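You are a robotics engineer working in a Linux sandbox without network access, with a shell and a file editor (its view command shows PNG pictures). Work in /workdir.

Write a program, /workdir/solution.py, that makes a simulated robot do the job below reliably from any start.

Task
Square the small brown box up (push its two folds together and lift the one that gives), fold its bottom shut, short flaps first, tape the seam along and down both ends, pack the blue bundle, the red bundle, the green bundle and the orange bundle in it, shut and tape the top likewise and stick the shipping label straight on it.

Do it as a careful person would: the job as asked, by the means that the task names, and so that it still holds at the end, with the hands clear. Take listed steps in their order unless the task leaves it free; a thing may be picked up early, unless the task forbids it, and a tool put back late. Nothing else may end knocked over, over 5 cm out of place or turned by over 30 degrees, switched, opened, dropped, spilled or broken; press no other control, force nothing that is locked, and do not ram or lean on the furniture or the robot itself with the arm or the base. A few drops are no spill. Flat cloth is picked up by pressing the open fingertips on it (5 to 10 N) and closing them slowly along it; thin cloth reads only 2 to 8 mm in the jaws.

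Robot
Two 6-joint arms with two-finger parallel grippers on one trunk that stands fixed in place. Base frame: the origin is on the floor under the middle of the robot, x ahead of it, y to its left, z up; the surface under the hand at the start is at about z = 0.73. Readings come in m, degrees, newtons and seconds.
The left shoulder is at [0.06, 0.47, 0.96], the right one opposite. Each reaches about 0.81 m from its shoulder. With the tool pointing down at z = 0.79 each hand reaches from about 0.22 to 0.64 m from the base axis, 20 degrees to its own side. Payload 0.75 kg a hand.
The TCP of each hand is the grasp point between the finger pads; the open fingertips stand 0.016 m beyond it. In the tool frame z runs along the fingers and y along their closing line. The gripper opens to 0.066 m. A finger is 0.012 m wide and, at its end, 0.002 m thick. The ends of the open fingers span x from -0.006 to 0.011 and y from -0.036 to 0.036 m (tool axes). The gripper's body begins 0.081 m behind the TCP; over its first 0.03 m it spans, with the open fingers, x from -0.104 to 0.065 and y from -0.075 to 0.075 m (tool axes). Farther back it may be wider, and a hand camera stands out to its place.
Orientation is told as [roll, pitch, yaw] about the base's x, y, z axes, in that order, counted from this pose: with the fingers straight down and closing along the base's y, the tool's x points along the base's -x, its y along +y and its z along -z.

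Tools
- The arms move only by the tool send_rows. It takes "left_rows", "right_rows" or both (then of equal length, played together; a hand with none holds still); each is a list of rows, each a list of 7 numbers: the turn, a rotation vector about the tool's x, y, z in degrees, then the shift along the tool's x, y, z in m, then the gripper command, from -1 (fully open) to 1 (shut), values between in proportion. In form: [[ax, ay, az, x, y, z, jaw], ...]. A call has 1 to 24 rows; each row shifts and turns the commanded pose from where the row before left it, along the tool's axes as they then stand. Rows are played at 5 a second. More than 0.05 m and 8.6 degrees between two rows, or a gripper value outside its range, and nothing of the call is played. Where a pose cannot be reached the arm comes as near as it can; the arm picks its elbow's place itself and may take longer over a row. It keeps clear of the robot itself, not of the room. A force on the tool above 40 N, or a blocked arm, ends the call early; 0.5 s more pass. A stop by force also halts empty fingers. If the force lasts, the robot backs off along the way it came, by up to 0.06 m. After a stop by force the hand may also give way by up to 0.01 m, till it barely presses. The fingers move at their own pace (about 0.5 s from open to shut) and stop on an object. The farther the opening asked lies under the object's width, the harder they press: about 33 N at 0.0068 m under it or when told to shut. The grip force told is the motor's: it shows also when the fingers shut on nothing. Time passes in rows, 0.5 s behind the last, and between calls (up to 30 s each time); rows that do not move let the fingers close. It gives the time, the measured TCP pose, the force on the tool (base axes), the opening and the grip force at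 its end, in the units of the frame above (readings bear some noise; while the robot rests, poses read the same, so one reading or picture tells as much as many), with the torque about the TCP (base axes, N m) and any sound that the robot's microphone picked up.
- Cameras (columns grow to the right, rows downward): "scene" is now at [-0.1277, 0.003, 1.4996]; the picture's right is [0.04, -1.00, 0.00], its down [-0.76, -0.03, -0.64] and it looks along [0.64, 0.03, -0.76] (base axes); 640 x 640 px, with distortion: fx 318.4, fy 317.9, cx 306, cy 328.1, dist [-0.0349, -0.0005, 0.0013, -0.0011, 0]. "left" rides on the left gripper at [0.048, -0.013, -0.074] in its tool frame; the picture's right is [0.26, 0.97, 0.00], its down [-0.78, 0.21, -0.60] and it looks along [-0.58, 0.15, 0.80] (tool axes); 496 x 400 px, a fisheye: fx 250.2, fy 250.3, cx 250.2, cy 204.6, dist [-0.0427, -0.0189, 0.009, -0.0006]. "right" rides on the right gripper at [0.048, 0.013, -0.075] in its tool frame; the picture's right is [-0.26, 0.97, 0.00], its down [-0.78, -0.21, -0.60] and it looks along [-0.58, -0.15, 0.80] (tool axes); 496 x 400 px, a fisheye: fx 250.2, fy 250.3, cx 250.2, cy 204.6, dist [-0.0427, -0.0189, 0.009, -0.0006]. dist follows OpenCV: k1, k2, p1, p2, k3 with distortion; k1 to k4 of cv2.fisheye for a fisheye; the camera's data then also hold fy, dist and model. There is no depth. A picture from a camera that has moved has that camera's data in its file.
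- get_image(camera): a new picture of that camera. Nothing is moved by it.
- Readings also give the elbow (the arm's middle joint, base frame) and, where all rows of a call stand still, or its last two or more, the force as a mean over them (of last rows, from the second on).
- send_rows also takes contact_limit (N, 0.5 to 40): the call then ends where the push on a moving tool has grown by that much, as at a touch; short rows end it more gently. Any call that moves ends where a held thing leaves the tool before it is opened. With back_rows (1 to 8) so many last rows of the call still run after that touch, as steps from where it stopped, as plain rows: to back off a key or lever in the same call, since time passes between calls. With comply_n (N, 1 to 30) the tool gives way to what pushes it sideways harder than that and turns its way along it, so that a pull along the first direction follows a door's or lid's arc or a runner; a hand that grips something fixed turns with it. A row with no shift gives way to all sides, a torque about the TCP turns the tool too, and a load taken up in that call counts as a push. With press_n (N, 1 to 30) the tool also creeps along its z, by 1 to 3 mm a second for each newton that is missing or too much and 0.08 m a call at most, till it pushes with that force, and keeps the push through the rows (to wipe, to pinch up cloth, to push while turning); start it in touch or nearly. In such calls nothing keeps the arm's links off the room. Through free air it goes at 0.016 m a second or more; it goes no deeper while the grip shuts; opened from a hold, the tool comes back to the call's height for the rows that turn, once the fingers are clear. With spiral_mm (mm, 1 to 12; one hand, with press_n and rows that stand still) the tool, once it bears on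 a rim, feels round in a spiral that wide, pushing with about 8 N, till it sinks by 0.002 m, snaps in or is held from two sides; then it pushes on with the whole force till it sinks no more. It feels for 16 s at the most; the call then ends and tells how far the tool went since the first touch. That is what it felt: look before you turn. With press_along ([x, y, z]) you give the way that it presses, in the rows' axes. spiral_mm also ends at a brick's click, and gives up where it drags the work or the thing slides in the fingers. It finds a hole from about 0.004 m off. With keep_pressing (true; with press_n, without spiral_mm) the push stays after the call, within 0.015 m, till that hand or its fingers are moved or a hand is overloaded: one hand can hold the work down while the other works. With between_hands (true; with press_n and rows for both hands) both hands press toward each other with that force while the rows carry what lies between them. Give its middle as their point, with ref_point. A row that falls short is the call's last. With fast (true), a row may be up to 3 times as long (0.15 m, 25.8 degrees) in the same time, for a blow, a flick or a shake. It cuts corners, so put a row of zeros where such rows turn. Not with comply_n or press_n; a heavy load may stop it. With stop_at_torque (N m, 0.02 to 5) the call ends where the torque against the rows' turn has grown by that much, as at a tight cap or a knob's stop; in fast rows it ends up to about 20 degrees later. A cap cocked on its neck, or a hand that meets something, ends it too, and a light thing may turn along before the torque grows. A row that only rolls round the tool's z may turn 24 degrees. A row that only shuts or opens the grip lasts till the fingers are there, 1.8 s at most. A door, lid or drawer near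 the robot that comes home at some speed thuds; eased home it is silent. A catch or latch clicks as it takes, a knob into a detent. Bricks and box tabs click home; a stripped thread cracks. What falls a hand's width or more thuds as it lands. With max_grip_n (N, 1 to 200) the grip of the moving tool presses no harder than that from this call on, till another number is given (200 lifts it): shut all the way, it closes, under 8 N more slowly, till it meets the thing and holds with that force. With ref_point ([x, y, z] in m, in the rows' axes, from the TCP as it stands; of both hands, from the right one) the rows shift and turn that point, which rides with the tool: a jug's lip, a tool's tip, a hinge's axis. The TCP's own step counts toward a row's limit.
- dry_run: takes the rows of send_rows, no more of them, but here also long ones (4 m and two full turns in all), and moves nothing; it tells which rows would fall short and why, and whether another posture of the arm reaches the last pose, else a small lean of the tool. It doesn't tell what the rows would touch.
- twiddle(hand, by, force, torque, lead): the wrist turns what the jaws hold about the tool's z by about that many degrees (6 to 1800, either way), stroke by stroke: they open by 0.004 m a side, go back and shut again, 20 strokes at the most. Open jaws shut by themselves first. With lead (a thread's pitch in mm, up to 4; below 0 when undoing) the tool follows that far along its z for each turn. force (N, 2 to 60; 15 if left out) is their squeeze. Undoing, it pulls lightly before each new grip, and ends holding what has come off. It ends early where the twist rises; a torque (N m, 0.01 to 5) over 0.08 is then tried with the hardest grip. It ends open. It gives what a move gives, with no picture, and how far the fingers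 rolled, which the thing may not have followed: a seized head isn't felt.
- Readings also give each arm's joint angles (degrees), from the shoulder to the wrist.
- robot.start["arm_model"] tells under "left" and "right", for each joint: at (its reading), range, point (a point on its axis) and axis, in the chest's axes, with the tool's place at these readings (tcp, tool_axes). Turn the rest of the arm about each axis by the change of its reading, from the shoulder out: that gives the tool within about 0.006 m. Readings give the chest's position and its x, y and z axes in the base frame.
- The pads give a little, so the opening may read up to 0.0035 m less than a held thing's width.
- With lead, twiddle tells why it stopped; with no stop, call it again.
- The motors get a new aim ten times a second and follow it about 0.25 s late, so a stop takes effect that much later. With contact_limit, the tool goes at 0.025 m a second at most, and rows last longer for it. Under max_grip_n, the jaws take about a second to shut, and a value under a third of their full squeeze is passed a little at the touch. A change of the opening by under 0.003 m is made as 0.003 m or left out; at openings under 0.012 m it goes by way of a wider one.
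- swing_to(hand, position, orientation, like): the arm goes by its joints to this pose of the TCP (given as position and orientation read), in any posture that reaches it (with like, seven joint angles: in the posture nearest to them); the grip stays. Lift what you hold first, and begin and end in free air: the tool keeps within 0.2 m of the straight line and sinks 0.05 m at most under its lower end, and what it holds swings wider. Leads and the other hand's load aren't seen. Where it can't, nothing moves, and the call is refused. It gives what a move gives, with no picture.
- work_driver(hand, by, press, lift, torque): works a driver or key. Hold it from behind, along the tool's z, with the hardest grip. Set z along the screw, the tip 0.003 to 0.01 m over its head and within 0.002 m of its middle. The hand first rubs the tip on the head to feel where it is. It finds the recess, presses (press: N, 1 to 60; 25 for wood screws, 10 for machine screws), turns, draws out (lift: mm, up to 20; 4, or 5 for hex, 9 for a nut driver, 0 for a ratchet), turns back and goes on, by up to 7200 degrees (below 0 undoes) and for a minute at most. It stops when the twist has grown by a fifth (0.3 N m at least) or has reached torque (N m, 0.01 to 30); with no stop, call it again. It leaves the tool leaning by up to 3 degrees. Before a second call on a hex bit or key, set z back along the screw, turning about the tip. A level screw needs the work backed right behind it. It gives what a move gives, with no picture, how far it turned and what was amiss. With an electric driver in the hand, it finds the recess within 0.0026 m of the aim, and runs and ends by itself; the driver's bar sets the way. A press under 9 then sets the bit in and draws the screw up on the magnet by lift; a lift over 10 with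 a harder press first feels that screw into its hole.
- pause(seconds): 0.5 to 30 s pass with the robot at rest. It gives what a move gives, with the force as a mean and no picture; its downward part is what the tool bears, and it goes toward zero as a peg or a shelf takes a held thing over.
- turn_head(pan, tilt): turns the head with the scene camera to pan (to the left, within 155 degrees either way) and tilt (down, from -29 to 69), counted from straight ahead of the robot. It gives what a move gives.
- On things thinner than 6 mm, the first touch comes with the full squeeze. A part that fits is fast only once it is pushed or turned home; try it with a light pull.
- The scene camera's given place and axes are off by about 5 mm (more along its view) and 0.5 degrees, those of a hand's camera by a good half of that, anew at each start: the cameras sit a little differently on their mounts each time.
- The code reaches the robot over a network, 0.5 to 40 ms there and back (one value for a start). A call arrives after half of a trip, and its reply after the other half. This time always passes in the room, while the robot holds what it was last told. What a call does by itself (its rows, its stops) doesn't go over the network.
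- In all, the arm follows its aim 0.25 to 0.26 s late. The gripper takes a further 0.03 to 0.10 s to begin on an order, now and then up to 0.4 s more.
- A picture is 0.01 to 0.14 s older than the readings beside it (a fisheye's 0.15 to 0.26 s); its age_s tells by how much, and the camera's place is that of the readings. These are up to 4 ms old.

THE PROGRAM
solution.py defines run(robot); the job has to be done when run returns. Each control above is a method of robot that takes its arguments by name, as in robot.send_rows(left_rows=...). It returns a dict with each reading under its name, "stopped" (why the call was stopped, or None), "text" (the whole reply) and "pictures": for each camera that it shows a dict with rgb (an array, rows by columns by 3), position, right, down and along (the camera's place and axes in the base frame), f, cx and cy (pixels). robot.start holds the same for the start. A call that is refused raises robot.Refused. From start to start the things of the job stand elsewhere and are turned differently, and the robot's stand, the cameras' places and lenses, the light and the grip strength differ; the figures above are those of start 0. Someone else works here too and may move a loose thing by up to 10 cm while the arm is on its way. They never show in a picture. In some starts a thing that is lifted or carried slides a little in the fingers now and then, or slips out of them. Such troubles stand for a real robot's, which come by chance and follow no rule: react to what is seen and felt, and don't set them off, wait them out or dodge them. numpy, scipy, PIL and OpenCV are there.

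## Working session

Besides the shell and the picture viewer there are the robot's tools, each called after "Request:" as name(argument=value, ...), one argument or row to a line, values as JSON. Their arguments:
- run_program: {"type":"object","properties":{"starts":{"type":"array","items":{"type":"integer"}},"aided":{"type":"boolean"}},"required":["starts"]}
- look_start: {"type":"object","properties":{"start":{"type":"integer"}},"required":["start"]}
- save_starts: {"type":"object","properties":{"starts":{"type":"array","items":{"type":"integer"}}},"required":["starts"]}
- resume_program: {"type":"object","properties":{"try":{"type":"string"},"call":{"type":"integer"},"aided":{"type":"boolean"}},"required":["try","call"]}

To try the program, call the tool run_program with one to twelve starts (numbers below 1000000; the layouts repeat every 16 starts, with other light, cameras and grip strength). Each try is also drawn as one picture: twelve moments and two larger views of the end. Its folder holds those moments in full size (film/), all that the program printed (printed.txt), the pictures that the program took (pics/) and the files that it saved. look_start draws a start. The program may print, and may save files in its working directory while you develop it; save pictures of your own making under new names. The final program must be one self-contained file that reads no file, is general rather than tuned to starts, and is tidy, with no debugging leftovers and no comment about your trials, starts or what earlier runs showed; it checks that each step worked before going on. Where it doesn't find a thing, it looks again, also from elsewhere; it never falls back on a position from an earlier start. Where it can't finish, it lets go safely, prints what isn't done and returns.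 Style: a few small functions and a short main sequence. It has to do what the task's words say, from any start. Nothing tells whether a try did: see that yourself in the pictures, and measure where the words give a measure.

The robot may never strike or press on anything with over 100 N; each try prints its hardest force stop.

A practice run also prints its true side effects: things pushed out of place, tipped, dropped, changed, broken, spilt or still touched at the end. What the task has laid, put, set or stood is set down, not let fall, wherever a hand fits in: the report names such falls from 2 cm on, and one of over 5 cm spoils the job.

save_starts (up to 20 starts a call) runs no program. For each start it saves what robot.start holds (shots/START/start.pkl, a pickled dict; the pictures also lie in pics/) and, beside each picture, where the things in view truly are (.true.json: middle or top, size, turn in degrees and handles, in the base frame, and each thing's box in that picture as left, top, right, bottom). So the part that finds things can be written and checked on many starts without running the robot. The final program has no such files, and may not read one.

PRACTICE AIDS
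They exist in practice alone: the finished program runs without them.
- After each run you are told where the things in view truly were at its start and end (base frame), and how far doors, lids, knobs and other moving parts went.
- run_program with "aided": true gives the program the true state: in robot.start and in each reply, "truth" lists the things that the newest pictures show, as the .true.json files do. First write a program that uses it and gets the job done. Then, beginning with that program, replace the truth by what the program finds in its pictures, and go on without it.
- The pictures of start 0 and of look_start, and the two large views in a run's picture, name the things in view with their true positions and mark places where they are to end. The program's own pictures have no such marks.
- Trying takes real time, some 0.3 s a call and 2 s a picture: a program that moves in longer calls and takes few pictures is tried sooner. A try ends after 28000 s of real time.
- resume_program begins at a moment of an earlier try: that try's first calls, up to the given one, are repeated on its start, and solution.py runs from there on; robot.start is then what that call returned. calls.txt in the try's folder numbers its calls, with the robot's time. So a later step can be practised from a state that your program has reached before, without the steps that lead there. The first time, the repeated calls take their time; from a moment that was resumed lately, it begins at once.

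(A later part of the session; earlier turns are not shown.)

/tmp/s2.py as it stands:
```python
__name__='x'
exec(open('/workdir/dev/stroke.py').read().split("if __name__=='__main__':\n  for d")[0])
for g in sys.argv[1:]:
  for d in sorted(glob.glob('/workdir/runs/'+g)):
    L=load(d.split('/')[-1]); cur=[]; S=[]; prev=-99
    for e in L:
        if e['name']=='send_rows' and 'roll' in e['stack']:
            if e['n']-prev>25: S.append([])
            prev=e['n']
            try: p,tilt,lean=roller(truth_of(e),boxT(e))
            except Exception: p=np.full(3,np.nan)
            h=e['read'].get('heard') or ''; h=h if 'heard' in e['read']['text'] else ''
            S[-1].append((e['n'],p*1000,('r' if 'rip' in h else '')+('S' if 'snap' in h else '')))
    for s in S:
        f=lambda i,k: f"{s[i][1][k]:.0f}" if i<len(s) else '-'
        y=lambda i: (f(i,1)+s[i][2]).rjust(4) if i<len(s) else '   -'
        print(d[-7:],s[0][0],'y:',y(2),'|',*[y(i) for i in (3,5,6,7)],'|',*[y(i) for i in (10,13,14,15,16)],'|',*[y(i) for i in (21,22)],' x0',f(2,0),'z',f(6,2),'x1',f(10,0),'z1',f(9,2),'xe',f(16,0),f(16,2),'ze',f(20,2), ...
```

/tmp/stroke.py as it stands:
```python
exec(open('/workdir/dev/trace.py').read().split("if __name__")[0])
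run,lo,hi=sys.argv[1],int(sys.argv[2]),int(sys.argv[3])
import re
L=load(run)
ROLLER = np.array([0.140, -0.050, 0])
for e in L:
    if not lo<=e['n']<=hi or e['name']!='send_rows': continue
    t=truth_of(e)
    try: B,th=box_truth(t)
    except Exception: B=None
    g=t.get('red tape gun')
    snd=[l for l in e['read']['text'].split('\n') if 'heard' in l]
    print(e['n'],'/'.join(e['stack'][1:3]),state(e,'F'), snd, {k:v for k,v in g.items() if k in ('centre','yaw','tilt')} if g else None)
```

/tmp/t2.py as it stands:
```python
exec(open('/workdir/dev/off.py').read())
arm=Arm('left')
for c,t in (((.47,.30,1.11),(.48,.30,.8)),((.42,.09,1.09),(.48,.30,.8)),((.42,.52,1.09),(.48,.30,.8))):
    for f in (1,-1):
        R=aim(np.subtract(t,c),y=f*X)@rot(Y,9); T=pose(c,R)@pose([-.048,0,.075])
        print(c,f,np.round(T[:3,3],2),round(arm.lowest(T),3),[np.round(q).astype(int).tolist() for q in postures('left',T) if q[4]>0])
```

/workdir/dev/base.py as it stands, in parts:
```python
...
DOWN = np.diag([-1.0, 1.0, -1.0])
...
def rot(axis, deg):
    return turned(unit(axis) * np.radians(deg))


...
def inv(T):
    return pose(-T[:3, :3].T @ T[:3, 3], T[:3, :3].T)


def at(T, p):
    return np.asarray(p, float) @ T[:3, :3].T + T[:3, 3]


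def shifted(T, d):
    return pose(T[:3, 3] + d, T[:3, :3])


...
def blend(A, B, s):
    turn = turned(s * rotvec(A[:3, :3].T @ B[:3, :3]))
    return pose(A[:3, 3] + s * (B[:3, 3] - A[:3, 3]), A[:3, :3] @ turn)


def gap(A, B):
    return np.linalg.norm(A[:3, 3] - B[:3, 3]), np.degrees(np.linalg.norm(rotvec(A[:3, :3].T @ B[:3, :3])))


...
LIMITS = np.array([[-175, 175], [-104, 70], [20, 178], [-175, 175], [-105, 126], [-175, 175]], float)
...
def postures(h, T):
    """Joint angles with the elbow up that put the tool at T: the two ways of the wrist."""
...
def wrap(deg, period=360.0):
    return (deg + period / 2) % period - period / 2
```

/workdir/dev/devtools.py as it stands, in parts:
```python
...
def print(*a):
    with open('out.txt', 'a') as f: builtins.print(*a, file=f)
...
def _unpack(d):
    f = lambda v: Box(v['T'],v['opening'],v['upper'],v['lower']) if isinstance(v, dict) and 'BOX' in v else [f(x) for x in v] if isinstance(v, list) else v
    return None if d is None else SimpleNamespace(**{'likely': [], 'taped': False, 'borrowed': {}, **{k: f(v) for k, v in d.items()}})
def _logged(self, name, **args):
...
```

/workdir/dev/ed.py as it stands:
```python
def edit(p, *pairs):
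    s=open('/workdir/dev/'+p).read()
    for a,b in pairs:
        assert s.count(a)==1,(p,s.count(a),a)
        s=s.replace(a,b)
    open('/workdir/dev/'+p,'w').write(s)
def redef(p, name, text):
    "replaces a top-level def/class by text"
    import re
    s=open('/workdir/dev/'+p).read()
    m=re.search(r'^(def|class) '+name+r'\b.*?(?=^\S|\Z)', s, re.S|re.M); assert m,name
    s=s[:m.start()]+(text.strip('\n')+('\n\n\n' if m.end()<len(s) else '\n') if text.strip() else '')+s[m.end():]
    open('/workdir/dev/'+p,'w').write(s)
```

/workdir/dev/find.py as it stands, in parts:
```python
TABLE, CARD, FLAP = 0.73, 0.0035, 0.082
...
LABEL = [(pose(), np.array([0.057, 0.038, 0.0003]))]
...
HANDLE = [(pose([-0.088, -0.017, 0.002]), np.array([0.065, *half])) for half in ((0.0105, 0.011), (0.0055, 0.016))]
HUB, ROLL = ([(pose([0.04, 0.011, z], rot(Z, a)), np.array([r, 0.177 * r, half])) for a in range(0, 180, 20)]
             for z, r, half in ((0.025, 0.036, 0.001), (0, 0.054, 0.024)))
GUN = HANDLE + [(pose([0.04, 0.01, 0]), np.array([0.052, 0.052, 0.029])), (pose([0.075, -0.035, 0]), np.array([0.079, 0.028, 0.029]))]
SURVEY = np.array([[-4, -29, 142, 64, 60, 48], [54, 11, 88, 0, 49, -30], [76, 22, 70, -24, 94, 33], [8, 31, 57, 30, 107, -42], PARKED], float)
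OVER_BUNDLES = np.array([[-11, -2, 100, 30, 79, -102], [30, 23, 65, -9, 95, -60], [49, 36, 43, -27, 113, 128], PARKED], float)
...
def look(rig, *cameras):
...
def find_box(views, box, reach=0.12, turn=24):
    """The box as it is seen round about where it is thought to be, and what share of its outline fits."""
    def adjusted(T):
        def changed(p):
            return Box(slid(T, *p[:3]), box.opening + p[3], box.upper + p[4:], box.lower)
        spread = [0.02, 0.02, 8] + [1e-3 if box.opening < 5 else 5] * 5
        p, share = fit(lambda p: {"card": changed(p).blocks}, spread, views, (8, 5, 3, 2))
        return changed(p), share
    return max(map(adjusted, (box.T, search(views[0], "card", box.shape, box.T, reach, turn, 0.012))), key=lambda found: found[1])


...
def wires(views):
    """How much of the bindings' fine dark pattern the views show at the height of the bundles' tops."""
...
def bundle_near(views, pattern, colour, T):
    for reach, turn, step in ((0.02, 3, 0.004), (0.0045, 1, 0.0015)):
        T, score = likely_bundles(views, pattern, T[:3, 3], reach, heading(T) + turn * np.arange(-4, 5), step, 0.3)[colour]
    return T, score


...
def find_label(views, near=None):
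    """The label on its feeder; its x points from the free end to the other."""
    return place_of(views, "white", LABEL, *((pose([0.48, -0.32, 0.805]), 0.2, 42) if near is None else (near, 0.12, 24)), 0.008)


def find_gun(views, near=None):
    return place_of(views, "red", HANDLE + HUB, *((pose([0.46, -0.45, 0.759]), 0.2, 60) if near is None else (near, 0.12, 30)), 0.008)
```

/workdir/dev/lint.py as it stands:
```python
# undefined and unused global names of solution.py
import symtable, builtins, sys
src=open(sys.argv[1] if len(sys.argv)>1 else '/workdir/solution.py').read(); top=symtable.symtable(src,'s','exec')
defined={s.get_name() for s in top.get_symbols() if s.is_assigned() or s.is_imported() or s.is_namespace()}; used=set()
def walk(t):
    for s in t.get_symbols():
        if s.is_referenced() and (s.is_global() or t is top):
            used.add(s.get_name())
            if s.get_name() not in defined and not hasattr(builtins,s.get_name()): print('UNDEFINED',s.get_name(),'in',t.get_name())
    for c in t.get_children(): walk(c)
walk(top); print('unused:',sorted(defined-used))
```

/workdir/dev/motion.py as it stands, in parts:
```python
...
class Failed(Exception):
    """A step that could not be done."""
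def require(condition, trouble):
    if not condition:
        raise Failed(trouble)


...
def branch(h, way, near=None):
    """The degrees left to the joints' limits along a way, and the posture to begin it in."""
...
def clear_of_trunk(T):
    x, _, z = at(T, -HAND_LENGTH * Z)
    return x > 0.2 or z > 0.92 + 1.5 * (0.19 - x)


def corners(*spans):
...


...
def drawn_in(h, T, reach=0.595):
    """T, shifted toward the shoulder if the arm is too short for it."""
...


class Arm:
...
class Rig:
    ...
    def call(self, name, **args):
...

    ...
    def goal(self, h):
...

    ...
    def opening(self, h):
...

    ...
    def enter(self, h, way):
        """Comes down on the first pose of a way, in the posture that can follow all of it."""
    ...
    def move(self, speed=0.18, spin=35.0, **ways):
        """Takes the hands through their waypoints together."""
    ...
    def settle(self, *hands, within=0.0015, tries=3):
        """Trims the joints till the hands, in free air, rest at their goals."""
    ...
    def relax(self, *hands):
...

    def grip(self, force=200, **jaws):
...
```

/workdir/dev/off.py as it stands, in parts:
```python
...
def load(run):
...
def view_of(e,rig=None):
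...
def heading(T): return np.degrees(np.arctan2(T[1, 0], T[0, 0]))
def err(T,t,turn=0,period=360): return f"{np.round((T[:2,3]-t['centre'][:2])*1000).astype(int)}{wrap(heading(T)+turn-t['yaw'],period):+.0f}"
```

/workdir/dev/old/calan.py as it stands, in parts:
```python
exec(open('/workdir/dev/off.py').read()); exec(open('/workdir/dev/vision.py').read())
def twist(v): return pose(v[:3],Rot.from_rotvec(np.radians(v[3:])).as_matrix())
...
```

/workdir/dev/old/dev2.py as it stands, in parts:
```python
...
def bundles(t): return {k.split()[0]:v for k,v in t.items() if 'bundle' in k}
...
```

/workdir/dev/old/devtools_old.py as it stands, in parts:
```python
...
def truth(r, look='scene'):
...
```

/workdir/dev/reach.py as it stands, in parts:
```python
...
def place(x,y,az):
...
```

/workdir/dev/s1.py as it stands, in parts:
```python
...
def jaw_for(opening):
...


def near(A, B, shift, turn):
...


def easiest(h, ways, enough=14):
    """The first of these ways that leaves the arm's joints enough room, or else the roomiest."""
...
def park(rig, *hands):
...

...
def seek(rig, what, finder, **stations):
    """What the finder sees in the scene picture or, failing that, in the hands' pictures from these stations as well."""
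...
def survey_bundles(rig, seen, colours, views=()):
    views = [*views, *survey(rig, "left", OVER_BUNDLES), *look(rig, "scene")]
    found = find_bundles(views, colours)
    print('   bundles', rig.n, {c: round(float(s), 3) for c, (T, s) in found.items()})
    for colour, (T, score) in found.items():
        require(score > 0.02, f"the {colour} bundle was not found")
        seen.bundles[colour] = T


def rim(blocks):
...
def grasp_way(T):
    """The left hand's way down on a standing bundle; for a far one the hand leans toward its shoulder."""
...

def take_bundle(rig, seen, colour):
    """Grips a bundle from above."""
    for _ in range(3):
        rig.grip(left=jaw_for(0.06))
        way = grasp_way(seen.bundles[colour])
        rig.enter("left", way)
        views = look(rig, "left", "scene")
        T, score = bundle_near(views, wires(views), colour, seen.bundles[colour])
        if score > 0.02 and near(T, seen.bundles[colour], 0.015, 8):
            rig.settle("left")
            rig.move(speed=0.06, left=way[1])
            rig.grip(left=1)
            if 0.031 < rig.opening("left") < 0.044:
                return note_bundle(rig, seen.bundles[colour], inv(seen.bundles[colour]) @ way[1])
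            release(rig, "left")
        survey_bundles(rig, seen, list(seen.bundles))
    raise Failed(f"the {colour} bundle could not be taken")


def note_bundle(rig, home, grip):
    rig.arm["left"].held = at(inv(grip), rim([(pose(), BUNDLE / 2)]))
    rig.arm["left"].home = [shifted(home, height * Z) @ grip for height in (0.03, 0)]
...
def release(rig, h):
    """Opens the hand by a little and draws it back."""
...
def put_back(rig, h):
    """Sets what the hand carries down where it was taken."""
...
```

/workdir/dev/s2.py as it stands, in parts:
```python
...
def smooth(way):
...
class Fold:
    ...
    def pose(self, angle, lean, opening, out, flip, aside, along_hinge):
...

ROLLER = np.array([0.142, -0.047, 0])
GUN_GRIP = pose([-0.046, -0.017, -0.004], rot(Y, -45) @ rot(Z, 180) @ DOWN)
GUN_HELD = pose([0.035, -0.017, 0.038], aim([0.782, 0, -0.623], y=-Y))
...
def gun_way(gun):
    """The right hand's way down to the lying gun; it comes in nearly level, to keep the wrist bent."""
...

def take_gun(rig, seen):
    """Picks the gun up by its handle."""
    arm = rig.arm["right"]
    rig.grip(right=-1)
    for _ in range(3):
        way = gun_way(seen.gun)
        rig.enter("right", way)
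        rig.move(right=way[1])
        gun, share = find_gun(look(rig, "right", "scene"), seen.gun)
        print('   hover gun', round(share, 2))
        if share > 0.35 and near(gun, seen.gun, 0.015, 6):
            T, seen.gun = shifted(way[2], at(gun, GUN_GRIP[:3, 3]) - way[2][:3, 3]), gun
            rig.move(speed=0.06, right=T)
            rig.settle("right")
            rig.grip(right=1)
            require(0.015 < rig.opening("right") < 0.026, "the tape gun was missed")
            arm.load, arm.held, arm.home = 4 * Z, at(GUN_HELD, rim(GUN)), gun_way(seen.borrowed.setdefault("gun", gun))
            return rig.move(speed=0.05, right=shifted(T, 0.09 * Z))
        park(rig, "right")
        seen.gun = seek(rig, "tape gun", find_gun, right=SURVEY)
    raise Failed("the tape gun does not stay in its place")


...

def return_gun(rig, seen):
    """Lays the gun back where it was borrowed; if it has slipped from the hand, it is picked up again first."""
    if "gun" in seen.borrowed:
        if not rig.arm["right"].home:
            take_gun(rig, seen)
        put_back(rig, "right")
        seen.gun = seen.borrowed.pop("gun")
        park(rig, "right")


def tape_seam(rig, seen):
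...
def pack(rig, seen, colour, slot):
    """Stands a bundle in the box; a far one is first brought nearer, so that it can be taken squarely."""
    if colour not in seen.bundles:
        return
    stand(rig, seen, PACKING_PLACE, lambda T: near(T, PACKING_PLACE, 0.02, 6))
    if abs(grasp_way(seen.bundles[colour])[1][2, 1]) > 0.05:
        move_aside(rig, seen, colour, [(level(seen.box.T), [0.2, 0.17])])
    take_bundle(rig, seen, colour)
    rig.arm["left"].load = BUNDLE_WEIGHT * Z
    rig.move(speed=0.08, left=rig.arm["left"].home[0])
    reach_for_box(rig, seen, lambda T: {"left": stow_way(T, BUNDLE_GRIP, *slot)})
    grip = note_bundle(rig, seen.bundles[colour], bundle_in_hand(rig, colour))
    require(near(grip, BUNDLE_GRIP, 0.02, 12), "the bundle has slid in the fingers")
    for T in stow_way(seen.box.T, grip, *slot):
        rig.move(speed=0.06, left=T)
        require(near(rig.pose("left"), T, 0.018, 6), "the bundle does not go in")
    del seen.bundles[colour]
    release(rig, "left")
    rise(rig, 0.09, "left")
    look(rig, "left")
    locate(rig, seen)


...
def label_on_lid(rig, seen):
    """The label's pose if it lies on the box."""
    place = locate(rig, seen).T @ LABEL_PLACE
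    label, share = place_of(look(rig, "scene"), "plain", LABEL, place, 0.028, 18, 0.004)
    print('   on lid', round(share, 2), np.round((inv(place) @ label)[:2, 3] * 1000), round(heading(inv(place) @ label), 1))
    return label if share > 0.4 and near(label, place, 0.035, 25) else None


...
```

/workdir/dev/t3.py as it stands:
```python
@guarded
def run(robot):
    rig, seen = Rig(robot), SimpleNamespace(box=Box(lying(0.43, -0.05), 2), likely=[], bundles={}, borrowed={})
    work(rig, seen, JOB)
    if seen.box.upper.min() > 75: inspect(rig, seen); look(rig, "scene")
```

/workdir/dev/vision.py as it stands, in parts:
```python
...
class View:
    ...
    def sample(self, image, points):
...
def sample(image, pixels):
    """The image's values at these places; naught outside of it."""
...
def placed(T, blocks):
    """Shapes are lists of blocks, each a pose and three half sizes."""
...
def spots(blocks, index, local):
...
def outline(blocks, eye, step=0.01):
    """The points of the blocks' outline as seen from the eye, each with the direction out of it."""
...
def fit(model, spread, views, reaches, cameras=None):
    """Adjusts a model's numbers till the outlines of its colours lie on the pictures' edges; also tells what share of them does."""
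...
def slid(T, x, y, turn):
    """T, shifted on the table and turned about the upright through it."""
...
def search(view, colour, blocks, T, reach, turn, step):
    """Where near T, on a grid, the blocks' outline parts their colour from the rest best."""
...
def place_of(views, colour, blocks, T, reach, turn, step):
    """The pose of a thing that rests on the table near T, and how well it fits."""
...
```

```bash
cd /workdir; cat dev/ed.py; python3 - <<'EOF'
exec(open('dev/ed.py').read())
redef('vision.py','search','''def search(view, parts, T, reach, turn, step):
    """Where near T, on a grid, the outlines of a thing's parts divide their colours from the rest best."""
    ticks = np.arange(-int(reach / step), int(reach / step) + 1) * step
    shifts, best = corners(ticks, ticks, 0), (-np.inf, T)
    for angle in np.arange(-turn, turn + 1, 6):
        score = 0
        for colour, blocks in parts.items():
            like, shape = cv2.blur(view.like(colour), (3, 3)), placed(slid(T, 0, 0, angle), blocks)
            index, local, side = outline(shape, view.T[:3, 3], step=2.5 * step)
            points = spots(shape, index, local) + shifts[:, None]
            score = score + np.tanh(5 * (view.sample(like, points - step * side) - view.sample(like, points + step * side))).mean(axis=1)
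        if score.max() > best[0]:
            best = score.max(), slid(T, *shifts[score.argmax(), :2], angle)
    return best[1]
''')
redef('vision.py','place_of','''def place_of(views, parts, T, reach, turn, step):
    """The pose of a thing that rests on the table near T, and how well it fits."""
    T = search(views[0], parts, T, reach, turn, step)
    p, share = fit(lambda p: {colour: placed(slid(T, *p), blocks) for colour, blocks in parts.items()}, [0.02, 0.02, 8], views, (8, 5, 3, 2))
    return slid(T, *p), share
''')
edit('find.py',('search(views[0], "card", box.shape, box.T','search(views[0], {"card": box.shape}, box.T'),('place_of(views, "white", LABEL,','place_of(views, {"white": LABEL},'))
edit('s2.py',('place_of(look(rig, "scene"), "plain", LABEL,','place_of(look(rig, "scene"), {"plain": LABEL},'))
redef('find.py','find_gun','''def find_gun(views):
    """The gun, on whichever side it rests."""
    return max((place_of(views, {"red": HANDLE, "orange": ROLL}, T, 0.26, 180, 0.01) for T in GUN_RESTS), key=lambda found: found[1])
''')
edit('find.py',('SURVEY = np.array([[-4','GUN_RESTS = [pose([0.46, -0.45, TABLE + z], rot(Y, pitch) @ rot(X, roll)) for roll, pitch, z in ((0, 0, 0.029), (180, 0, 0.029), (90, -7, 0.046), (-90, -20, 0.048))]\nSURVEY = np.array([[-4'))
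EOF
cat > /tmp/g.py <<'EOF'
exec(open('/workdir/dev/off.py').read())
import sys,os
def test(run,lo=30,hi=60):
    L=load(run)
    e=[e for e in L if 'pic' in e and e['camera']=='scene' and lo<=e['n']<=hi and any(t['name']=='red tape gun' for t in e['read']['truth'])][0]
    v=view_of(e); t=v.truth['red tape gun']; t0=time.time()
    r=[place_of([v], {"red": HANDLE, "orange": ROLL}, T, 0.26, 180, 0.01) for T in GUN_RESTS]
    old=place_of([v], {"red": HANDLE+HUB}, GUN_RESTS[0], 0.2, 60, 0.008)
    print(run,e['n'],t['tilt'],' '.join(f"{s:.2f}{err(T,t)}" for T,s in r),'| old',f"{old[1]:.2f}{err(old[0],t)}",round(time.time()-t0),flush=True)
for r in sys.argv[1:]:
    r,*k=r.split(':'); test(r,*map(int,k))
EOF
(OMP_NUM_THREADS=1 python3 /tmp/g.py 087_start70:473:480 071_start10:790:800 087_start{62,63,64,65,66,67,68}:44:60 & OMP_NUM_THREADS=1 python3 /tmp/g.py 086_start{49,50,53,54,55,56,57,60,61}:44:60; wait)
```

```text
def edit(p, *pairs):
    s=open('/workdir/dev/'+p).read()
    for a,b in pairs:
        assert s.count(a)==1,(p,s.count(a),a)
        s=s.replace(a,b)
    open('/workdir/dev/'+p,'w').write(s)
def redef(p, name, text):
    "replaces a top-level def/class by text"
    import re
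    s=open('/workdir/dev/'+p).read()
    m=re.search(r'^(def|class) '+name+r'\b.*?(?=^\S|\Z)', s, re.S|re.M); assert m,name
    s=s[:m.start()]+(text.strip('\n')+('\n\n\n' if m.end()<len(s) else '\n') if text.strip() else '')+s[m.end():]
    open('/workdir/dev/'+p,'w').write(s)
086_start49 45 0 0.72[ 0 -1]-1 0.50[-1  5]+21 0.36[-17  17]+25 0.58[-14  12]+19 | old 0.80[-1  0]-1 3
087_start70 473 90 0.25[ 14 -18]-26 0.41[ 15 -15]-5 0.58[-5 -3]-0 0.45[ 0 -8]-5 | old 0.58[-6 14]-7 4
086_start50 45 0 0.77[-1 -8]-2 0.52[-2 -2]+21 0.32[-19   9]+26 0.57[-15   4]+18 | old 0.85[ 0 -7]-1 3
071_start10 790 180 0.35[5 5]-19 0.45[ 2 -4]+0 0.19[-20  23]-24 0.32[-2 17]-18 | old 0.20[40  2]+151 3
086_start53 45 0 0.75[ 2 -2]-1 0.54[-2  3]+21 0.48[-19  14]+29 0.56[-15  11]+20 | old 0.84[ 2 -1]-1 3
087_start62 45 0 0.80[-2 -6]-1 0.52[-3  0]+21 0.24[-12  10]+24 0.60[-13   8]+19 | old 0.83[-1 -5]-1 3
086_start54 45 0 0.76[ 1 -2]-1 0.59[-1  4]+20 0.35[-14  11]+24 0.49[-14   9]+18 | old 0.82[ 0 -1]-1 3
087_start63 45 0 0.71[-13  -1]-2 0.51[-16   4]+22 0.30[-31  16]+26 0.51[-26  12]+19 | old 0.82[-15  -1]-1 3
086_start55 45 0 0.79[-2  0]-1 0.53[-3  6]+20 0.35[-20  15]+22 0.43[-14  13]+18 | old 0.82[-3  1]-1 3
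087_start64 45 0 0.69[-9  2]-1 0.57[-12   6]+21 0.42[-27  20]+29 0.46[-22  14]+22 | old 0.83[-8  3]+0 3
086_start56 45 0 0.73[-12  -4]-1 0.59[-14   1]+20 0.40[-31  14]+29 0.58[-27  10]+20 | old 0.83[-12  -4]-1 3
087_start65 45 0 0.75[-5 -3]-2 0.50[-6  3]+20 0.37[-21  14]+25 0.53[-18  11]+19 | old 0.84[-6 -2]-1 3
086_start57 45 0 0.78[ 2 -2]-1 0.48[0 3]+21 0.33[-15  17]+27 0.62[-10  11]+19 | old 0.86[ 2 -1]-1 3
087_start66 45 0 0.75[-3 -6]-2 0.50[-5 -1]+21 0.32[-20  11]+26 0.55[-17   6]+18 | old 0.82[-4 -5]-1 3
086_start60 45 0 0.77[2 0]-2 0.48[4 5]+19 0.38[-16  16]+25 0.58[-12  13]+18 | old 0.84[1 1]-1 3
087_start67 45 0 0.72[-4  1]-2 0.56[-5  8]+18 0.36[-25  15]+22 0.39[-20  11]+16 | old 0.84[-5  2]-1 3
086_start61 45 0 0.77[3 0]-2 0.49[3 6]+19 0.33[-13  18]+26 0.65[-9 13]+19 | old 0.85[3 1]-1 3
087_start68 45 0 0.76[2 1]-1 0.53[0 7]+21 0.34[-16  19]+28 0.62[-14  14]+20 | old 0.81[2 2]-0 3
```

```bash
cd /workdir; python3 - <<'EOF'
exec(open('dev/ed.py').read())
redef('s1.py','take_bundle','''def take_bundle(rig, seen, colour):
    """Grips a bundle from above."""
    for slack in (0.011, 0.03, 0.03):
        rig.grip(left=jaw_for(0.06))
        thought = seen.bundles[colour]
        way = grasp_way(thought)
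        rig.enter("left", way)
        views = look(rig, "left", "scene")
        T, score = bundle_near(views, wires(views), colour, thought)
        print('   hover', colour, round(float(score), 2), np.round(gap(T, thought), 3))
        if score > 0.09 and near(T, thought, slack, 8):
            seen.bundles[colour], grip = blend(thought, T, 0.5), inv(thought) @ way[1]
            rig.settle("left")
            rig.move(speed=0.06, left=[seen.bundles[colour] @ grip @ pose(z * Z) for z in (-0.045, 0)])
            rig.grip(left=1)
            if 0.031 < rig.opening("left") < 0.044:
                return note_bundle(rig, seen.bundles[colour], grip)
            release(rig, "left")
        survey_bundles(rig, seen, list(seen.bundles))
    raise Failed(f"the {colour} bundle could not be taken")
''')
edit('s1.py',('''        require(score > 0.02, f"the {colour} bundle was not found")
''','''        alone = sum(near(T, other, 0.03, 360) for other, _ in found.values()) == 1
        require(score > 0.07 and alone, f"the {colour} bundle was not found standing")
'''))
redef('s2.py','take_gun','''def tail_way(gun, home):
    """The right hand's way with the gun's tail: up till the gun hangs, round, and back down from where its nose belongs.

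    A gun that stands on edge is tipped at the end."""
    def way(lean, flip, turn):
        def hand(p, share, pitch, tipped=0):
            return drawn_in("right", pose(p, rot(Z, heading(gun) + share * turn) @ rot(Y, pitch) @ rot(Z, flip) @ DOWN))
        poses = [hand(tail + z * Z, 0, lean) for z in (0.08, 0, 0.15, 0.36)]
        poses += [hand([0.42, home[1, 3], TABLE + 0.39], share, 0) for share in (0, 1 / 3, 2 / 3, 1)]
        arc = [at(home, GUN_TAIL + 0.28 * (X - rot(Y, angle) @ X)) for angle in (90, 70, 50, 30, 15, 2)]
        poses += [hand(p, 1, -30 * np.cos(np.radians(heading(gun) + turn - heading(home)))) for p in [arc[0] + 0.05 * Z] + arc]
        return poses + [pose(arc[-1], rot(home[:3, 0], -50 * round(gun[2, 1])) @ poses[-1][:3, :3])]
    tail = np.maximum(at(gun, GUN_TAIL), [-1, -1, TABLE + 0.022])
    turn = wrap(heading(home) - heading(gun) + 180 * (gun[2, 2] < -0.5))
    return easiest("right", (way(lean, flip, turn - wind * np.sign(turn)) for lean in (0, 15, -15, 30, -30) for flip in (0, 180) for wind in (0, 360)))


def right_gun(rig, gun, home):
    """Lays a gun that has fallen badly back in its place."""
    way = tail_way(gun, home)
    rig.enter("right", way)
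    rig.settle("right")
    rig.move(speed=0.06, right=way[1])
    rig.grip(right=1)
    rig.arm["right"].load = 3 * Z
    rig.move(speed=0.08, right=way[2:9])
    rig.call("pause", seconds=2)
    rig.relax("right")
    rig.move(speed=0.08, right=way[9:])
    release(rig, "right")


def take_gun(rig, seen):
    """Picks the gun up by its handle."""
    arm = rig.arm["right"]
    rig.grip(right=-1)
    for _ in range(4):
        park(rig, "right")
        found = seek(rig, "tape gun", find_gun, right=SURVEY)
        way = gun_way(found)
        if found[2, 2] < 0.9 or branch("right", way)[0] < 0:
            right_gun(rig, found, seen.gun)
            rig.grip(right=-1)
            continue
        rig.enter("right", way)
        rig.move(right=way[1])
        gun, share = place_of(look(rig, "right", "scene"), {"red": HANDLE + HUB}, found, 0.12, 30, 0.008)
        print('   hover gun', round(share, 2))
        if share > 0.35 and near(gun, found, 0.02, 6):
            T = shifted(way[2], at(gun, GUN_GRIP[:3, 3]) - way[2][:3, 3])
            rig.move(speed=0.06, right=T)
            rig.settle("right")
            rig.grip(right=1)
            require(0.015 < rig.opening("right") < 0.026, "the tape gun was missed")
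            seen.gun, seen.gun_out = seen.gun if seen.gun_out else gun, True
            arm.load, arm.held, arm.home = 4 * Z, at(GUN_HELD, rim(GUN)), gun_way(seen.gun)
            return rig.move(speed=0.05, right=shifted(T, 0.09 * Z))
    raise Failed("the tape gun could not be taken")
''')
redef('s2.py','return_gun','''def return_gun(rig, seen):
    """Lays the gun back where it was borrowed; if it has slipped from the hand, it is picked up again first."""
    if seen.gun_out:
        if not rig.arm["right"].home:
            take_gun(rig, seen)
        put_back(rig, "right")
        park(rig, "right")
        require(near(seek(rig, "tape gun", find_gun, right=SURVEY), seen.gun, 0.035, 20), "the tape gun does not lie in its place")
        seen.gun_out = False
''')
edit('s2.py',('ROLLER = np.array([0.142, -0.047, 0])','ROLLER, GUN_TAIL = np.array([[0.142, -0.047, 0], [-0.128, -0.017, 0]])'),('def hand(p, share, pitch, tipped=0)','def hand(p, share, pitch)'))
edit('devtools.py',("    return None if d is None else SimpleNamespace(**{'likely': [], 'taped': False, 'borrowed': {},","    if d and 'borrowed' in d: d = {**d, 'gun': d['borrowed'].get('gun', d.get('gun')), 'gun_out': 'gun' in d['borrowed']}; del d['borrowed']\n    return None if d is None else SimpleNamespace(**{'likely': [], 'taped': False, 'gun_out': False,"))
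edit('t3.py',('borrowed={}','gun_out=False'))
EOF
grep -n "borrowed\[" dev/s*.py; cat dev/res.sh dev/build.sh; cat > /tmp/t.py <<'EOF'
for p in ['base','motion','vision','find','s1','s2']: exec(open(f'/workdir/dev/{p}.py').read())
rng=np.random.default_rng(1); bad=0; out=[]
for i in range(60):
    home=slid(GUN_RESTS[0],rng.uniform(-.03,.11),rng.uniform(-.14,.06),rng.uniform(-20,20))
    gun=slid(GUN_RESTS[i%4],rng.uniform(-.06,.11),rng.uniform(-.2,.06),rng.uniform(-180,180))
    w=tail_way(gun,home); r=branch('right',w)[0]; d=np.linalg.norm(w[1][:2,3]-at(gun,GUN_TAIL)[:2])
    out.append((round(r),round(d*1000),min(clear_of_trunk(T) for T in w)))
print(out)
EOF
python3 /tmp/t.py
```

```text
#!/bin/bash
# res.sh RUN CALL JOBINDEX [python lines before] : builds a resume program
cd /workdir; printf '@guarded\ndef run(robot):\n    rig, seen = resume(robot, "%s", %s)\n    %s\n    work(rig, seen, JOB[%s:])\n' "$1" "$2" "${4:-pass}" "$3" > dev/t2.py; dev/build.sh base motion vision find s1 s2 main devtools t2
#!/bin/bash
# usage: build.sh part1 part2 ... (names in dev/)
cd /workdir/dev; cat $(for p in "$@"; do echo $p.py; done) > ../solution.py; python3 -m py_compile ../solution.py
[(23, 0, np.True_), (12, 0, np.True_), (9, 0, np.True_), (15, 0, np.True_), (-20, 0, np.True_), (16, 0, np.True_), (-5, 0, np.True_), (13, 0, np.True_), (-2, 0, np.True_), (23, 0, np.True_), (-5, 0, np.True_), (11, 0, np.True_), (13, 0, np.True_), (2, 0, np.True_), (-5, 0, np.True_), (13, 0, np.True_), (-2, 0, np.True_), (13, 0, np.True_), (13, 0, np.True_), (13, 0, np.True_), (7, 0, np.True_), (0, 0, np.True_), (-10, 0, np.True_), (-19, 0, np.True_), (15, 0, np.True_), (5, 0, np.True_), (-3, 19, np.True_), (5, 0, np.True_), (-3, 0, np.True_), (14, 0, np.True_), (12, 0, np.True_), (13, 0, np.True_),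 (24, 0, np.True_), (13, 0, np.True_), (-5, 0, np.True_), (-7, 0, np.True_), (14, 0, np.True_), (4, 0, np.True_), (-10, 0, np.True_), (-4, 19, np.True_), (1, 0, np.True_), (21, 0, np.True_), (17, 0, np.True_), (2, 0, np.True_), (3, 0, np.True_), (-3, 14, np.True_), (13, 0, np.True_), (-5, 0, np.True_), (7, 0, np.True_), (13, 0, np.True_), (-5, 0, np.True_), (13, 0, np.True_), (13, 0, np.True_), (2, 0, np.True_), (-5, 0, np.True_), (15, 0, np.True_), (13, 0, np.True_), (10, 0, np.True_), (7, 0, np.True_), (-4, 0, np.True_)]
```

```bash
cd /workdir; python3 - <<'EOF'
exec(open('dev/ed.py').read())
redef('s2.py','tail_way','''def tail_way(gun, home):
    """The right hand's way with the gun's tail: up till the gun hangs, round, and back down from where its nose belongs.

    A gun that stands on edge is tipped at the end."""
    def way(lean, flip, turn):
        def hand(p, share, pitch):
            return drawn_in("right", pose(p, rot(Z, heading(gun) + share * turn) @ rot(Y, pitch) @ rot(Z, flip) @ DOWN))
        poses = [hand(tail + z * Z, 0, lean) for z in (0.08, 0, 0.15)]
        poses += [hand([0.4, home[1, 3], TABLE + 0.34], share, 0) for share in np.linspace(0, 1, 5)]
        arc = [at(home, GUN_TAIL + 0.28 * (X - rot(Y, -angle) @ X) * [1, 1, -1]) for angle in (90, 70, 50, 30, 15, 2)]
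        poses += [hand(p, 1, -40 * np.cos(np.radians(heading(gun) + turn - heading(home)))) for p in [arc[0] + 0.03 * Z] + arc]
        return poses + [pose(arc[-1], rot(home[:3, 0], -50 * round(gun[2, 1])) @ poses[-1][:3, :3])]
    tail = np.maximum(at(gun, GUN_TAIL), [-1, -1, TABLE + 0.022])
    turn = wrap(heading(home) - heading(gun) + 180 * (gun[2, 2] < -0.5))
    return easiest("right", (way(lean, flip, turn - wind * np.sign(turn)) for wind in (0, 360) for lean in (0, 15, -15, 30, -30) for flip in (0, 180)))
''')
edit('s2.py',('right=way[2:9]','right=way[2:9]'),("0.28 * (X - rot(Y, -angle) @ X) * [1, 1, -1]","0.28 * (X - rot(Y, angle) @ X)"))
EOF
cat >> /tmp/t.py <<'EOF'
rng=np.random.default_rng(1)
for i in range(60):
    home=slid(GUN_RESTS[0],rng.uniform(-.03,.11),rng.uniform(-.14,.06),rng.uniform(-20,20))
    gun=slid(GUN_RESTS[i%4],rng.uniform(-.06,.11),rng.uniform(-.2,.06),rng.uniform(-180,180))
    w=tail_way(gun,home); r,q=branch('right',w)
    if r<2:
        a=Arm('right'); a.q=q; qs=[q]
        for T in smooth(w): qs.append(min((qs[-1]+wrap(p-qs[-1]) for p in postures('right',T)),key=lambda p:abs(p-qs[-1]).sum()))
        m=np.minimum(qs-LIMITS[:,0],LIMITS[:,1]-qs); k=np.unravel_index(m.argmin(),m.shape); print(i%4,round(r),'step',round(k[0]/3,1),'joint',k[1]+1,np.round(home[:2,3],2),round(heading(gun)),np.round(qs[k[0]]))
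print(np.round([T[:3,3] for T in w],3))
EOF
python3 /tmp/t.py | sed 's/np.True_//g' | tail -n +2
```

```text
0 -20 step 3.3 joint 6 [ 0.56 -0.45] 169 [  4.  -4.  92.   0.  91. 195.]
2 -5 step 0.0 joint 4 [ 0.44 -0.48] 127 [ -15.   27.   96. -180.  -56.   38.]
0 -5 step 7.3 joint 6 [ 0.45 -0.43] 109 [   7.   -3.   92. -180.  -91.  180.]
2 -5 step 0.0 joint 4 [ 0.47 -0.59] -79 [  20.   31.   89. -180.  -59.  -81.]
3 -4 step 14.3 joint 6 [ 0.46 -0.46] -6 [ -22.   20.  159.  144.   39. -179.]
1 -3 step 14.3 joint 6 [ 0.55 -0.41] -104 [   3.   22.  145.  175.   28. -178.]
2 -5 step 0.0 joint 4 [ 0.55 -0.58] -66 [   6.    9.  126. -180.  -44. -108.]
0 -1 step 8.3 joint 6 [ 0.44 -0.46] -25 [  -2.    9.   85.   -3.   45. -176.]
0 -2 step 14.3 joint 6 [ 0.51 -0.42] -48 [  -3.   21.  152.  166.   33. -177.]
1 -1 step 7.3 joint 6 [ 0.45 -0.55] 28 [-13.  -2.  91.   0.  92. 176.]
2 -5 step 0.0 joint 4 [ 0.57 -0.44] 150 [  -9.   58.   39. -180.  -83.   21.]
3 -5 step 3.3 joint 4 [ 0.53 -0.49] -132 [ -3.  -4.  92. 180. -91. -51.]
1 -3 step 8.3 joint 3 [ 0.57 -0.51] 84 [-6. 40. 37. -1. 63.  2.]
2 -2 step 8.3 joint 6 [ 0.46 -0.51] 171 [  -9.   12.   81.   -2.   46. -177.]
0 -5 step 14.0 joint 3 [ 0.46 -0.39] -43 [  6.  12. 162.  -5. -34.   1.]
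2 1 step 7.7 joint 6 [ 0.53 -0.5 ] -71 [  -6.    6.   82.   -1.   79. -174.]
2 -5 step 7.3 joint 6 [ 0.55 -0.44] -90 [   4.   -4.   92. -180.  -91.  180.]
3 -5 step 3.3 joint 4 [ 0.44 -0.4 ] 40 [ 12.  -2.  91. 180. -91. 152.]
2 -5 step 0.0 joint 4 [ 0.44 -0.56] 165 [ -10.   50.   54. -180.  -76.    6.]
3 -4 step 2.3 joint 6 [ 0.56 -0.43] -172 [  8.  37.  71.   0.  43. 179.]
3 0 step 7.3 joint 6 [ 0.46 -0.51] -172 [ -6.  -3.  92.   0.  91. 175.]
0 -3 step 14.3 joint 6 [ 0.55 -0.58] -58 [ -13.   23.  144. -175.   27.  178.]
1 -4 step 7.3 joint 6 [ 0.45 -0.51] -150 [ -7.  -3.  92.   0.  91. 179.]
3 -5 step 3.3 joint 4 [ 0.52 -0.47] 150 [  1.  -4.  93. 180. -91.  31.]
2 -5 step 0.0 joint 4 [ 0.47 -0.48] 27 [ -22.   12.  122. -180.  -46.  131.]
1 -6 step 14.3 joint 6 [ 0.44 -0.58] -179 [ -31.   20.  163.  161.   42. -181.]
2 -5 step 0.0 joint 4 [ 0.48 -0.58] -151 [ -13.   32.   88. -180.  -60.  -41.]
[[ 0.629 -0.491  0.832]
 [ 0.629 -0.491  0.752]
 [ 0.629 -0.491  0.902]
 [ 0.4   -0.493  1.07 ]
 [ 0.4   -0.493  1.07 ]
 [ 0.4   -0.493  1.07 ]
 [ 0.4   -0.493  1.07 ]
 [ 0.4   -0.493  1.07 ]
 [ 0.604 -0.523  1.069]
 [ 0.604 -0.523  1.039]
 [ 0.509 -0.515  1.022]
 [ 0.425 -0.507  0.973]
 [ 0.363 -0.502  0.899]
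 [ 0.335 -0.5    0.831]
 [ 0.326 -0.499  0.769]
 [ 0.326 -0.499  0.769]]
```

```bash
cd /workdir; python3 - <<'EOF'
exec(open('dev/ed.py').read())
redef('s2.py','tail_way','''def tail_way(gun, home):
    """The right hand's way with the gun's tail: up till the gun hangs, round, and back down from where its nose belongs.

    A gun that stands on edge is tipped at the end."""
    def way(goal, lean, flip):
        def hand(p, share, pitch):
            return drawn_in("right", pose(p, rot(Z, heading(gun) + share * turn) @ rot(Y, pitch) @ rot(Z, flip) @ DOWN), 0.58)
        turn = wrap(heading(goal) - heading(gun) + 180 * flipped)
        poses = [pose(tail + z * Z, hand(tail, 0, lean)[:3, :3]) for z in (0.06, 0)] + [hand(tail + 0.15 * Z, 0, lean)]
        poses += [hand([0.4, goal[1, 3], TABLE + 0.34], share, 0) for share in np.linspace(0, 1, 5)]
        poses += [hand(at(goal, GUN_TAIL + 0.28 * (X - rot(Y, angle) @ X) + [-0.02, 0, lift]), 1, (8 + angle / 3) * (1 if flipped else -1))
                  for angle, lift in ((90, 0.03), (90, 0), (70, 0), (50, 0), (30, 0), (15, 0), (2, 0))]
        return poses + [pose(poses[-1][:3, 3], rot(goal[:3, 0], -50 * round(gun[2, 1])) @ poses[-1][:3, :3])]
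    tail, flipped = np.maximum(at(gun, GUN_TAIL), [-1, -1, TABLE + 0.022]), gun[2, 2] < -0.5
    return easiest("right", (way(slid(home, 0, 0, aside), lean, flip) for aside in (0, 20, -20) for lean in (0, 15, -15, 30, -30) for flip in (0, 180)), 6)
''')
EOF
python3 /tmp/t.py | sed 's/np.True_//g' | tail -n +2 | head -20
```

```text
[[ 0.629 -0.491  0.812]
 [ 0.629 -0.491  0.752]
 [ 0.622 -0.491  0.902]
 [ 0.4   -0.493  1.07 ]
 [ 0.4   -0.493  1.07 ]
 [ 0.4   -0.493  1.07 ]
 [ 0.4   -0.493  1.07 ]
 [ 0.4   -0.493  1.07 ]
 [ 0.584 -0.521  1.069]
 [ 0.584 -0.521  1.039]
 [ 0.489 -0.513  1.022]
 [ 0.405 -0.506  0.973]
 [ 0.343 -0.5    0.899]
 [ 0.315 -0.498  0.831]
 [ 0.306 -0.497  0.769]
 [ 0.306 -0.497  0.769]]
```

```bash
cd /workdir; dev/res.sh 087 473 12 && python3 dev/lint.py; sed -n '465,475p' runs/087_start70/calls.txt | cut -c1-100
```

```text
unused: ['inspect', 'run', 'time']
465 584.0 s send_rows
466 584.7 s send_rows
467 586.0 s send_rows
468 589.2 s send_rows
469 591.9 s swing_to
470 592.6 s swing_to
471 593.4 s swing_to
472 594.4 s pause
473 594.4 s get_image
474 595.4 s swing_to
475 596.2 s swing_to
```

Request:
resume_program(
  try="087_start70",
  call=473,
  aided=true,
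)

```text
start 70: the program ran to its end; ended at 684 s after 54 calls; force stops 2, the hardest at 46 N; side effects: none; picture: runs/088_start70/film.png
truly, at the start (base frame, m): blue bundle middle [0.312, 0.346, 0.78], turned 113.0 degrees; small brown box inside top [0.391, 0.073, 0.816], turned -90.0 degrees; red bundle middle [0.409, 0.339, 0.78], turned 91.0 degrees; green bundle middle [0.501, 0.31, 0.78], turned -89.0 degrees; orange bundle middle [0.611, 0.317, 0.78], turned -138.0 degrees; shipping label middle [0.521, -0.29, 0.805], turned -90.0 degrees; small brown box back bottom flap middle [0.343, -0.092, 0.741], turned to 0.0 degrees (shut 90.0, open 0.0); small brown box back wall middle [0.446, -0.092, 0.741], turned to 178.0 degrees (shut 90.0, open 0.0); small brown box front bottom flap middle [0.343, 0.073, 0.732], turned to 0.0 degrees (shut 90.0, open 0.0); small brown box left bottom flap middle [0.347, 0.1, 0.739], turned to 0.0 degrees (shut 90.0, open 0.0); small brown box left wall middle [0.446, 0.1, 0.739], turned to 2.0 degrees (shut 90.0, open 0.0); small brown box back top flap middle [0.549, -0.092, 0.741], turned to 0.0 degrees (shut 90.0, open 0.0); small brown box front top flap middle [0.549, 0.073, 0.732], turned to 0.0 degrees (shut 90.0, open 0.0); small brown box left top flap middle [0.545, 0.1, 0.739], turned to 0.0 degrees (shut 90.0, open 0.0); label feeder middle [0.547, -0.29, 0.767], turned -90.0 degrees; leaflet middle [0.735, -0.01, 0.863], turned -90.0 degrees
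truly, at the end (base frame, m): small brown box middle [0.341, -0.163, 0.874], turned -27.0 degrees; blue bundle middle [0.287, 0.361, 0.78], turned 114.0 degrees; small brown box inside top [0.379, -0.088, 0.929], turned -27.0 degrees; red bundle middle [0.407, 0.393, 0.78], turned 91.0 degrees; green bundle middle [0.487, 0.361, 0.78], turned -89.0 degrees; orange bundle middle [0.611, 0.317, 0.78], turned -138.0 degrees; shipping label middle [0.521, -0.29, 0.805], turned -90.0 degrees; red tape gun middle [0.451, -0.44, 0.759], turned 7.0 degrees; small brown box front bottom flap middle [0.36, -0.126, 0.935], turned to 90.1 degrees (shut 90.0, open 0.0); label feeder middle [0.547, -0.29, 0.767], turned -90.0 degrees; small brown box right wall middle [0.481, -0.141, 0.874], turned to 88.0 degrees (shut 90.0, open 0.0); small brown box front top flap middle [0.341, -0.162, 0.771], turned to 1.1 degrees (shut 90.0, open 0.0); small brown box left bottom flap middle [0.319, -0.058, 0.931], turned to 90.0 degrees (shut 90.0, open 0.0); small brown box back bottom flap middle [0.404, -0.053, 0.934], turned to 90.3 degrees (shut 90.0, open 0.0); small brown box right top flap middle [0.481, -0.141, 0.775], turned to 0.0 degrees (shut 90.0, open 0.0)
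truly, parts that move: small brown box back bottom flap turns from 90 (shut) to 0 (open) degrees: 0 at the start, 0 to 90.3 on the way, 90.3 at the end; small brown box back wall turns from 90 (shut) to 0 (open) degrees: 178 at the start, 45 to 178 on the way, 92 at the end; small brown box front bottom flap turns from 90 (shut) to 0 (open) degrees: 0 at the start, 0 to 90.3 on the way, 90.1 at the end; small brown box left bottom flap turns from 90 (shut) to 0 (open) degrees: 0 at the start, -1.7 to 143.8 on the way, 90 at the end; small brown box left wall turns from 90 (shut) to 0 (open) degrees: 2 at the start, 2 to 135 on the way, 88 at the end; small brown box back top flap turns from 90 (shut) to 0 (open) degrees: 0 at the start, 0 to 2.5 on the way, 1.9 at the end; small brown box front top flap turns from 90 (shut) to 0 (open) degrees: 0 at the start, -0.4 to 5.6 on the way, 1.1 at the end; small brown box left top flap turns from 90 (shut) to 0 (open) degrees: 0 at the start, 0 to 0 on the way, 0 at the end
```

```bash
cd /workdir; cat runs/088_start70/out.txt; python3 - <<'EOF'
exec(open('dev/off.py').read())
L=load('088_start70')
for e in L:
    if e['n']>473:
        t=[t for t in e['read'].get('truth',[]) if 'gun' in t['name']]
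        if t and e['name']!='pause' and 'right_gun' in e['stack'] or 'pic' in e and t: print(e['n'],'/'.join(e['stack'][1:4]),t[0]['centre'],t[0]['yaw'],t[0]['tilt'],e['read']['right_opening'])
EOF
```

```text
RESUMED 473
   seek tape gun 0.58
   seek tape gun 0.74
   hover gun 0.76
   seek tape gun 0.78
All done.
478 take_gun/seek/look [0.429, -0.474, 0.776] 26.0 90 0.066
479 take_gun/right_gun/enter [0.429, -0.474, 0.776] 26.0 90 0.066
480 take_gun/right_gun/enter [0.429, -0.474, 0.776] 26.0 90 0.066
481 take_gun/right_gun/settle [0.429, -0.474, 0.776] 26.0 90 0.066
482 take_gun/right_gun/settle [0.429, -0.474, 0.776] 26.0 90 0.066
483 take_gun/right_gun/settle [0.429, -0.474, 0.776] 26.0 90 0.066
484 take_gun/right_gun/move [0.429, -0.474, 0.776] 26.0 90 0.066
485 take_gun/right_gun/grip [0.428, -0.473, 0.776] 25.0 90 0.0338
486 take_gun/right_gun/grip [0.428, -0.473, 0.776] 25.0 90 0.0338
487 take_gun/right_gun/move [0.421, -0.436, 0.924] 21.0 90 0.0338
488 take_gun/right_gun/move [0.631, -0.446, 0.931] 5.0 90 0.0338
490 take_gun/right_gun/move [0.449, -0.46, 0.823] 4.0 90 0.0338
491 take_gun/right_gun/move [0.428, -0.445, 0.78] 9.0 40 0.0338
492 take_gun/right_gun/release [0.427, -0.435, 0.759] 13.0 0 0.0476
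493 take_gun/right_gun/release [0.427, -0.435, 0.759] 13.0 0 0.0476
494 take_gun/right_gun/release [0.427, -0.435, 0.759] 13.0 0 0.0476
500 take_gun/seek/look [0.427, -0.435, 0.759] 13.0 0 0.0658
506 take_gun/look [0.427, -0.435, 0.759] 13.0 0 0.0658
507 take_gun/look [0.427, -0.435, 0.759] 13.0 0 0.0658
527 seek/look [0.451, -0.44, 0.759] 7.0 0 0.0357
```

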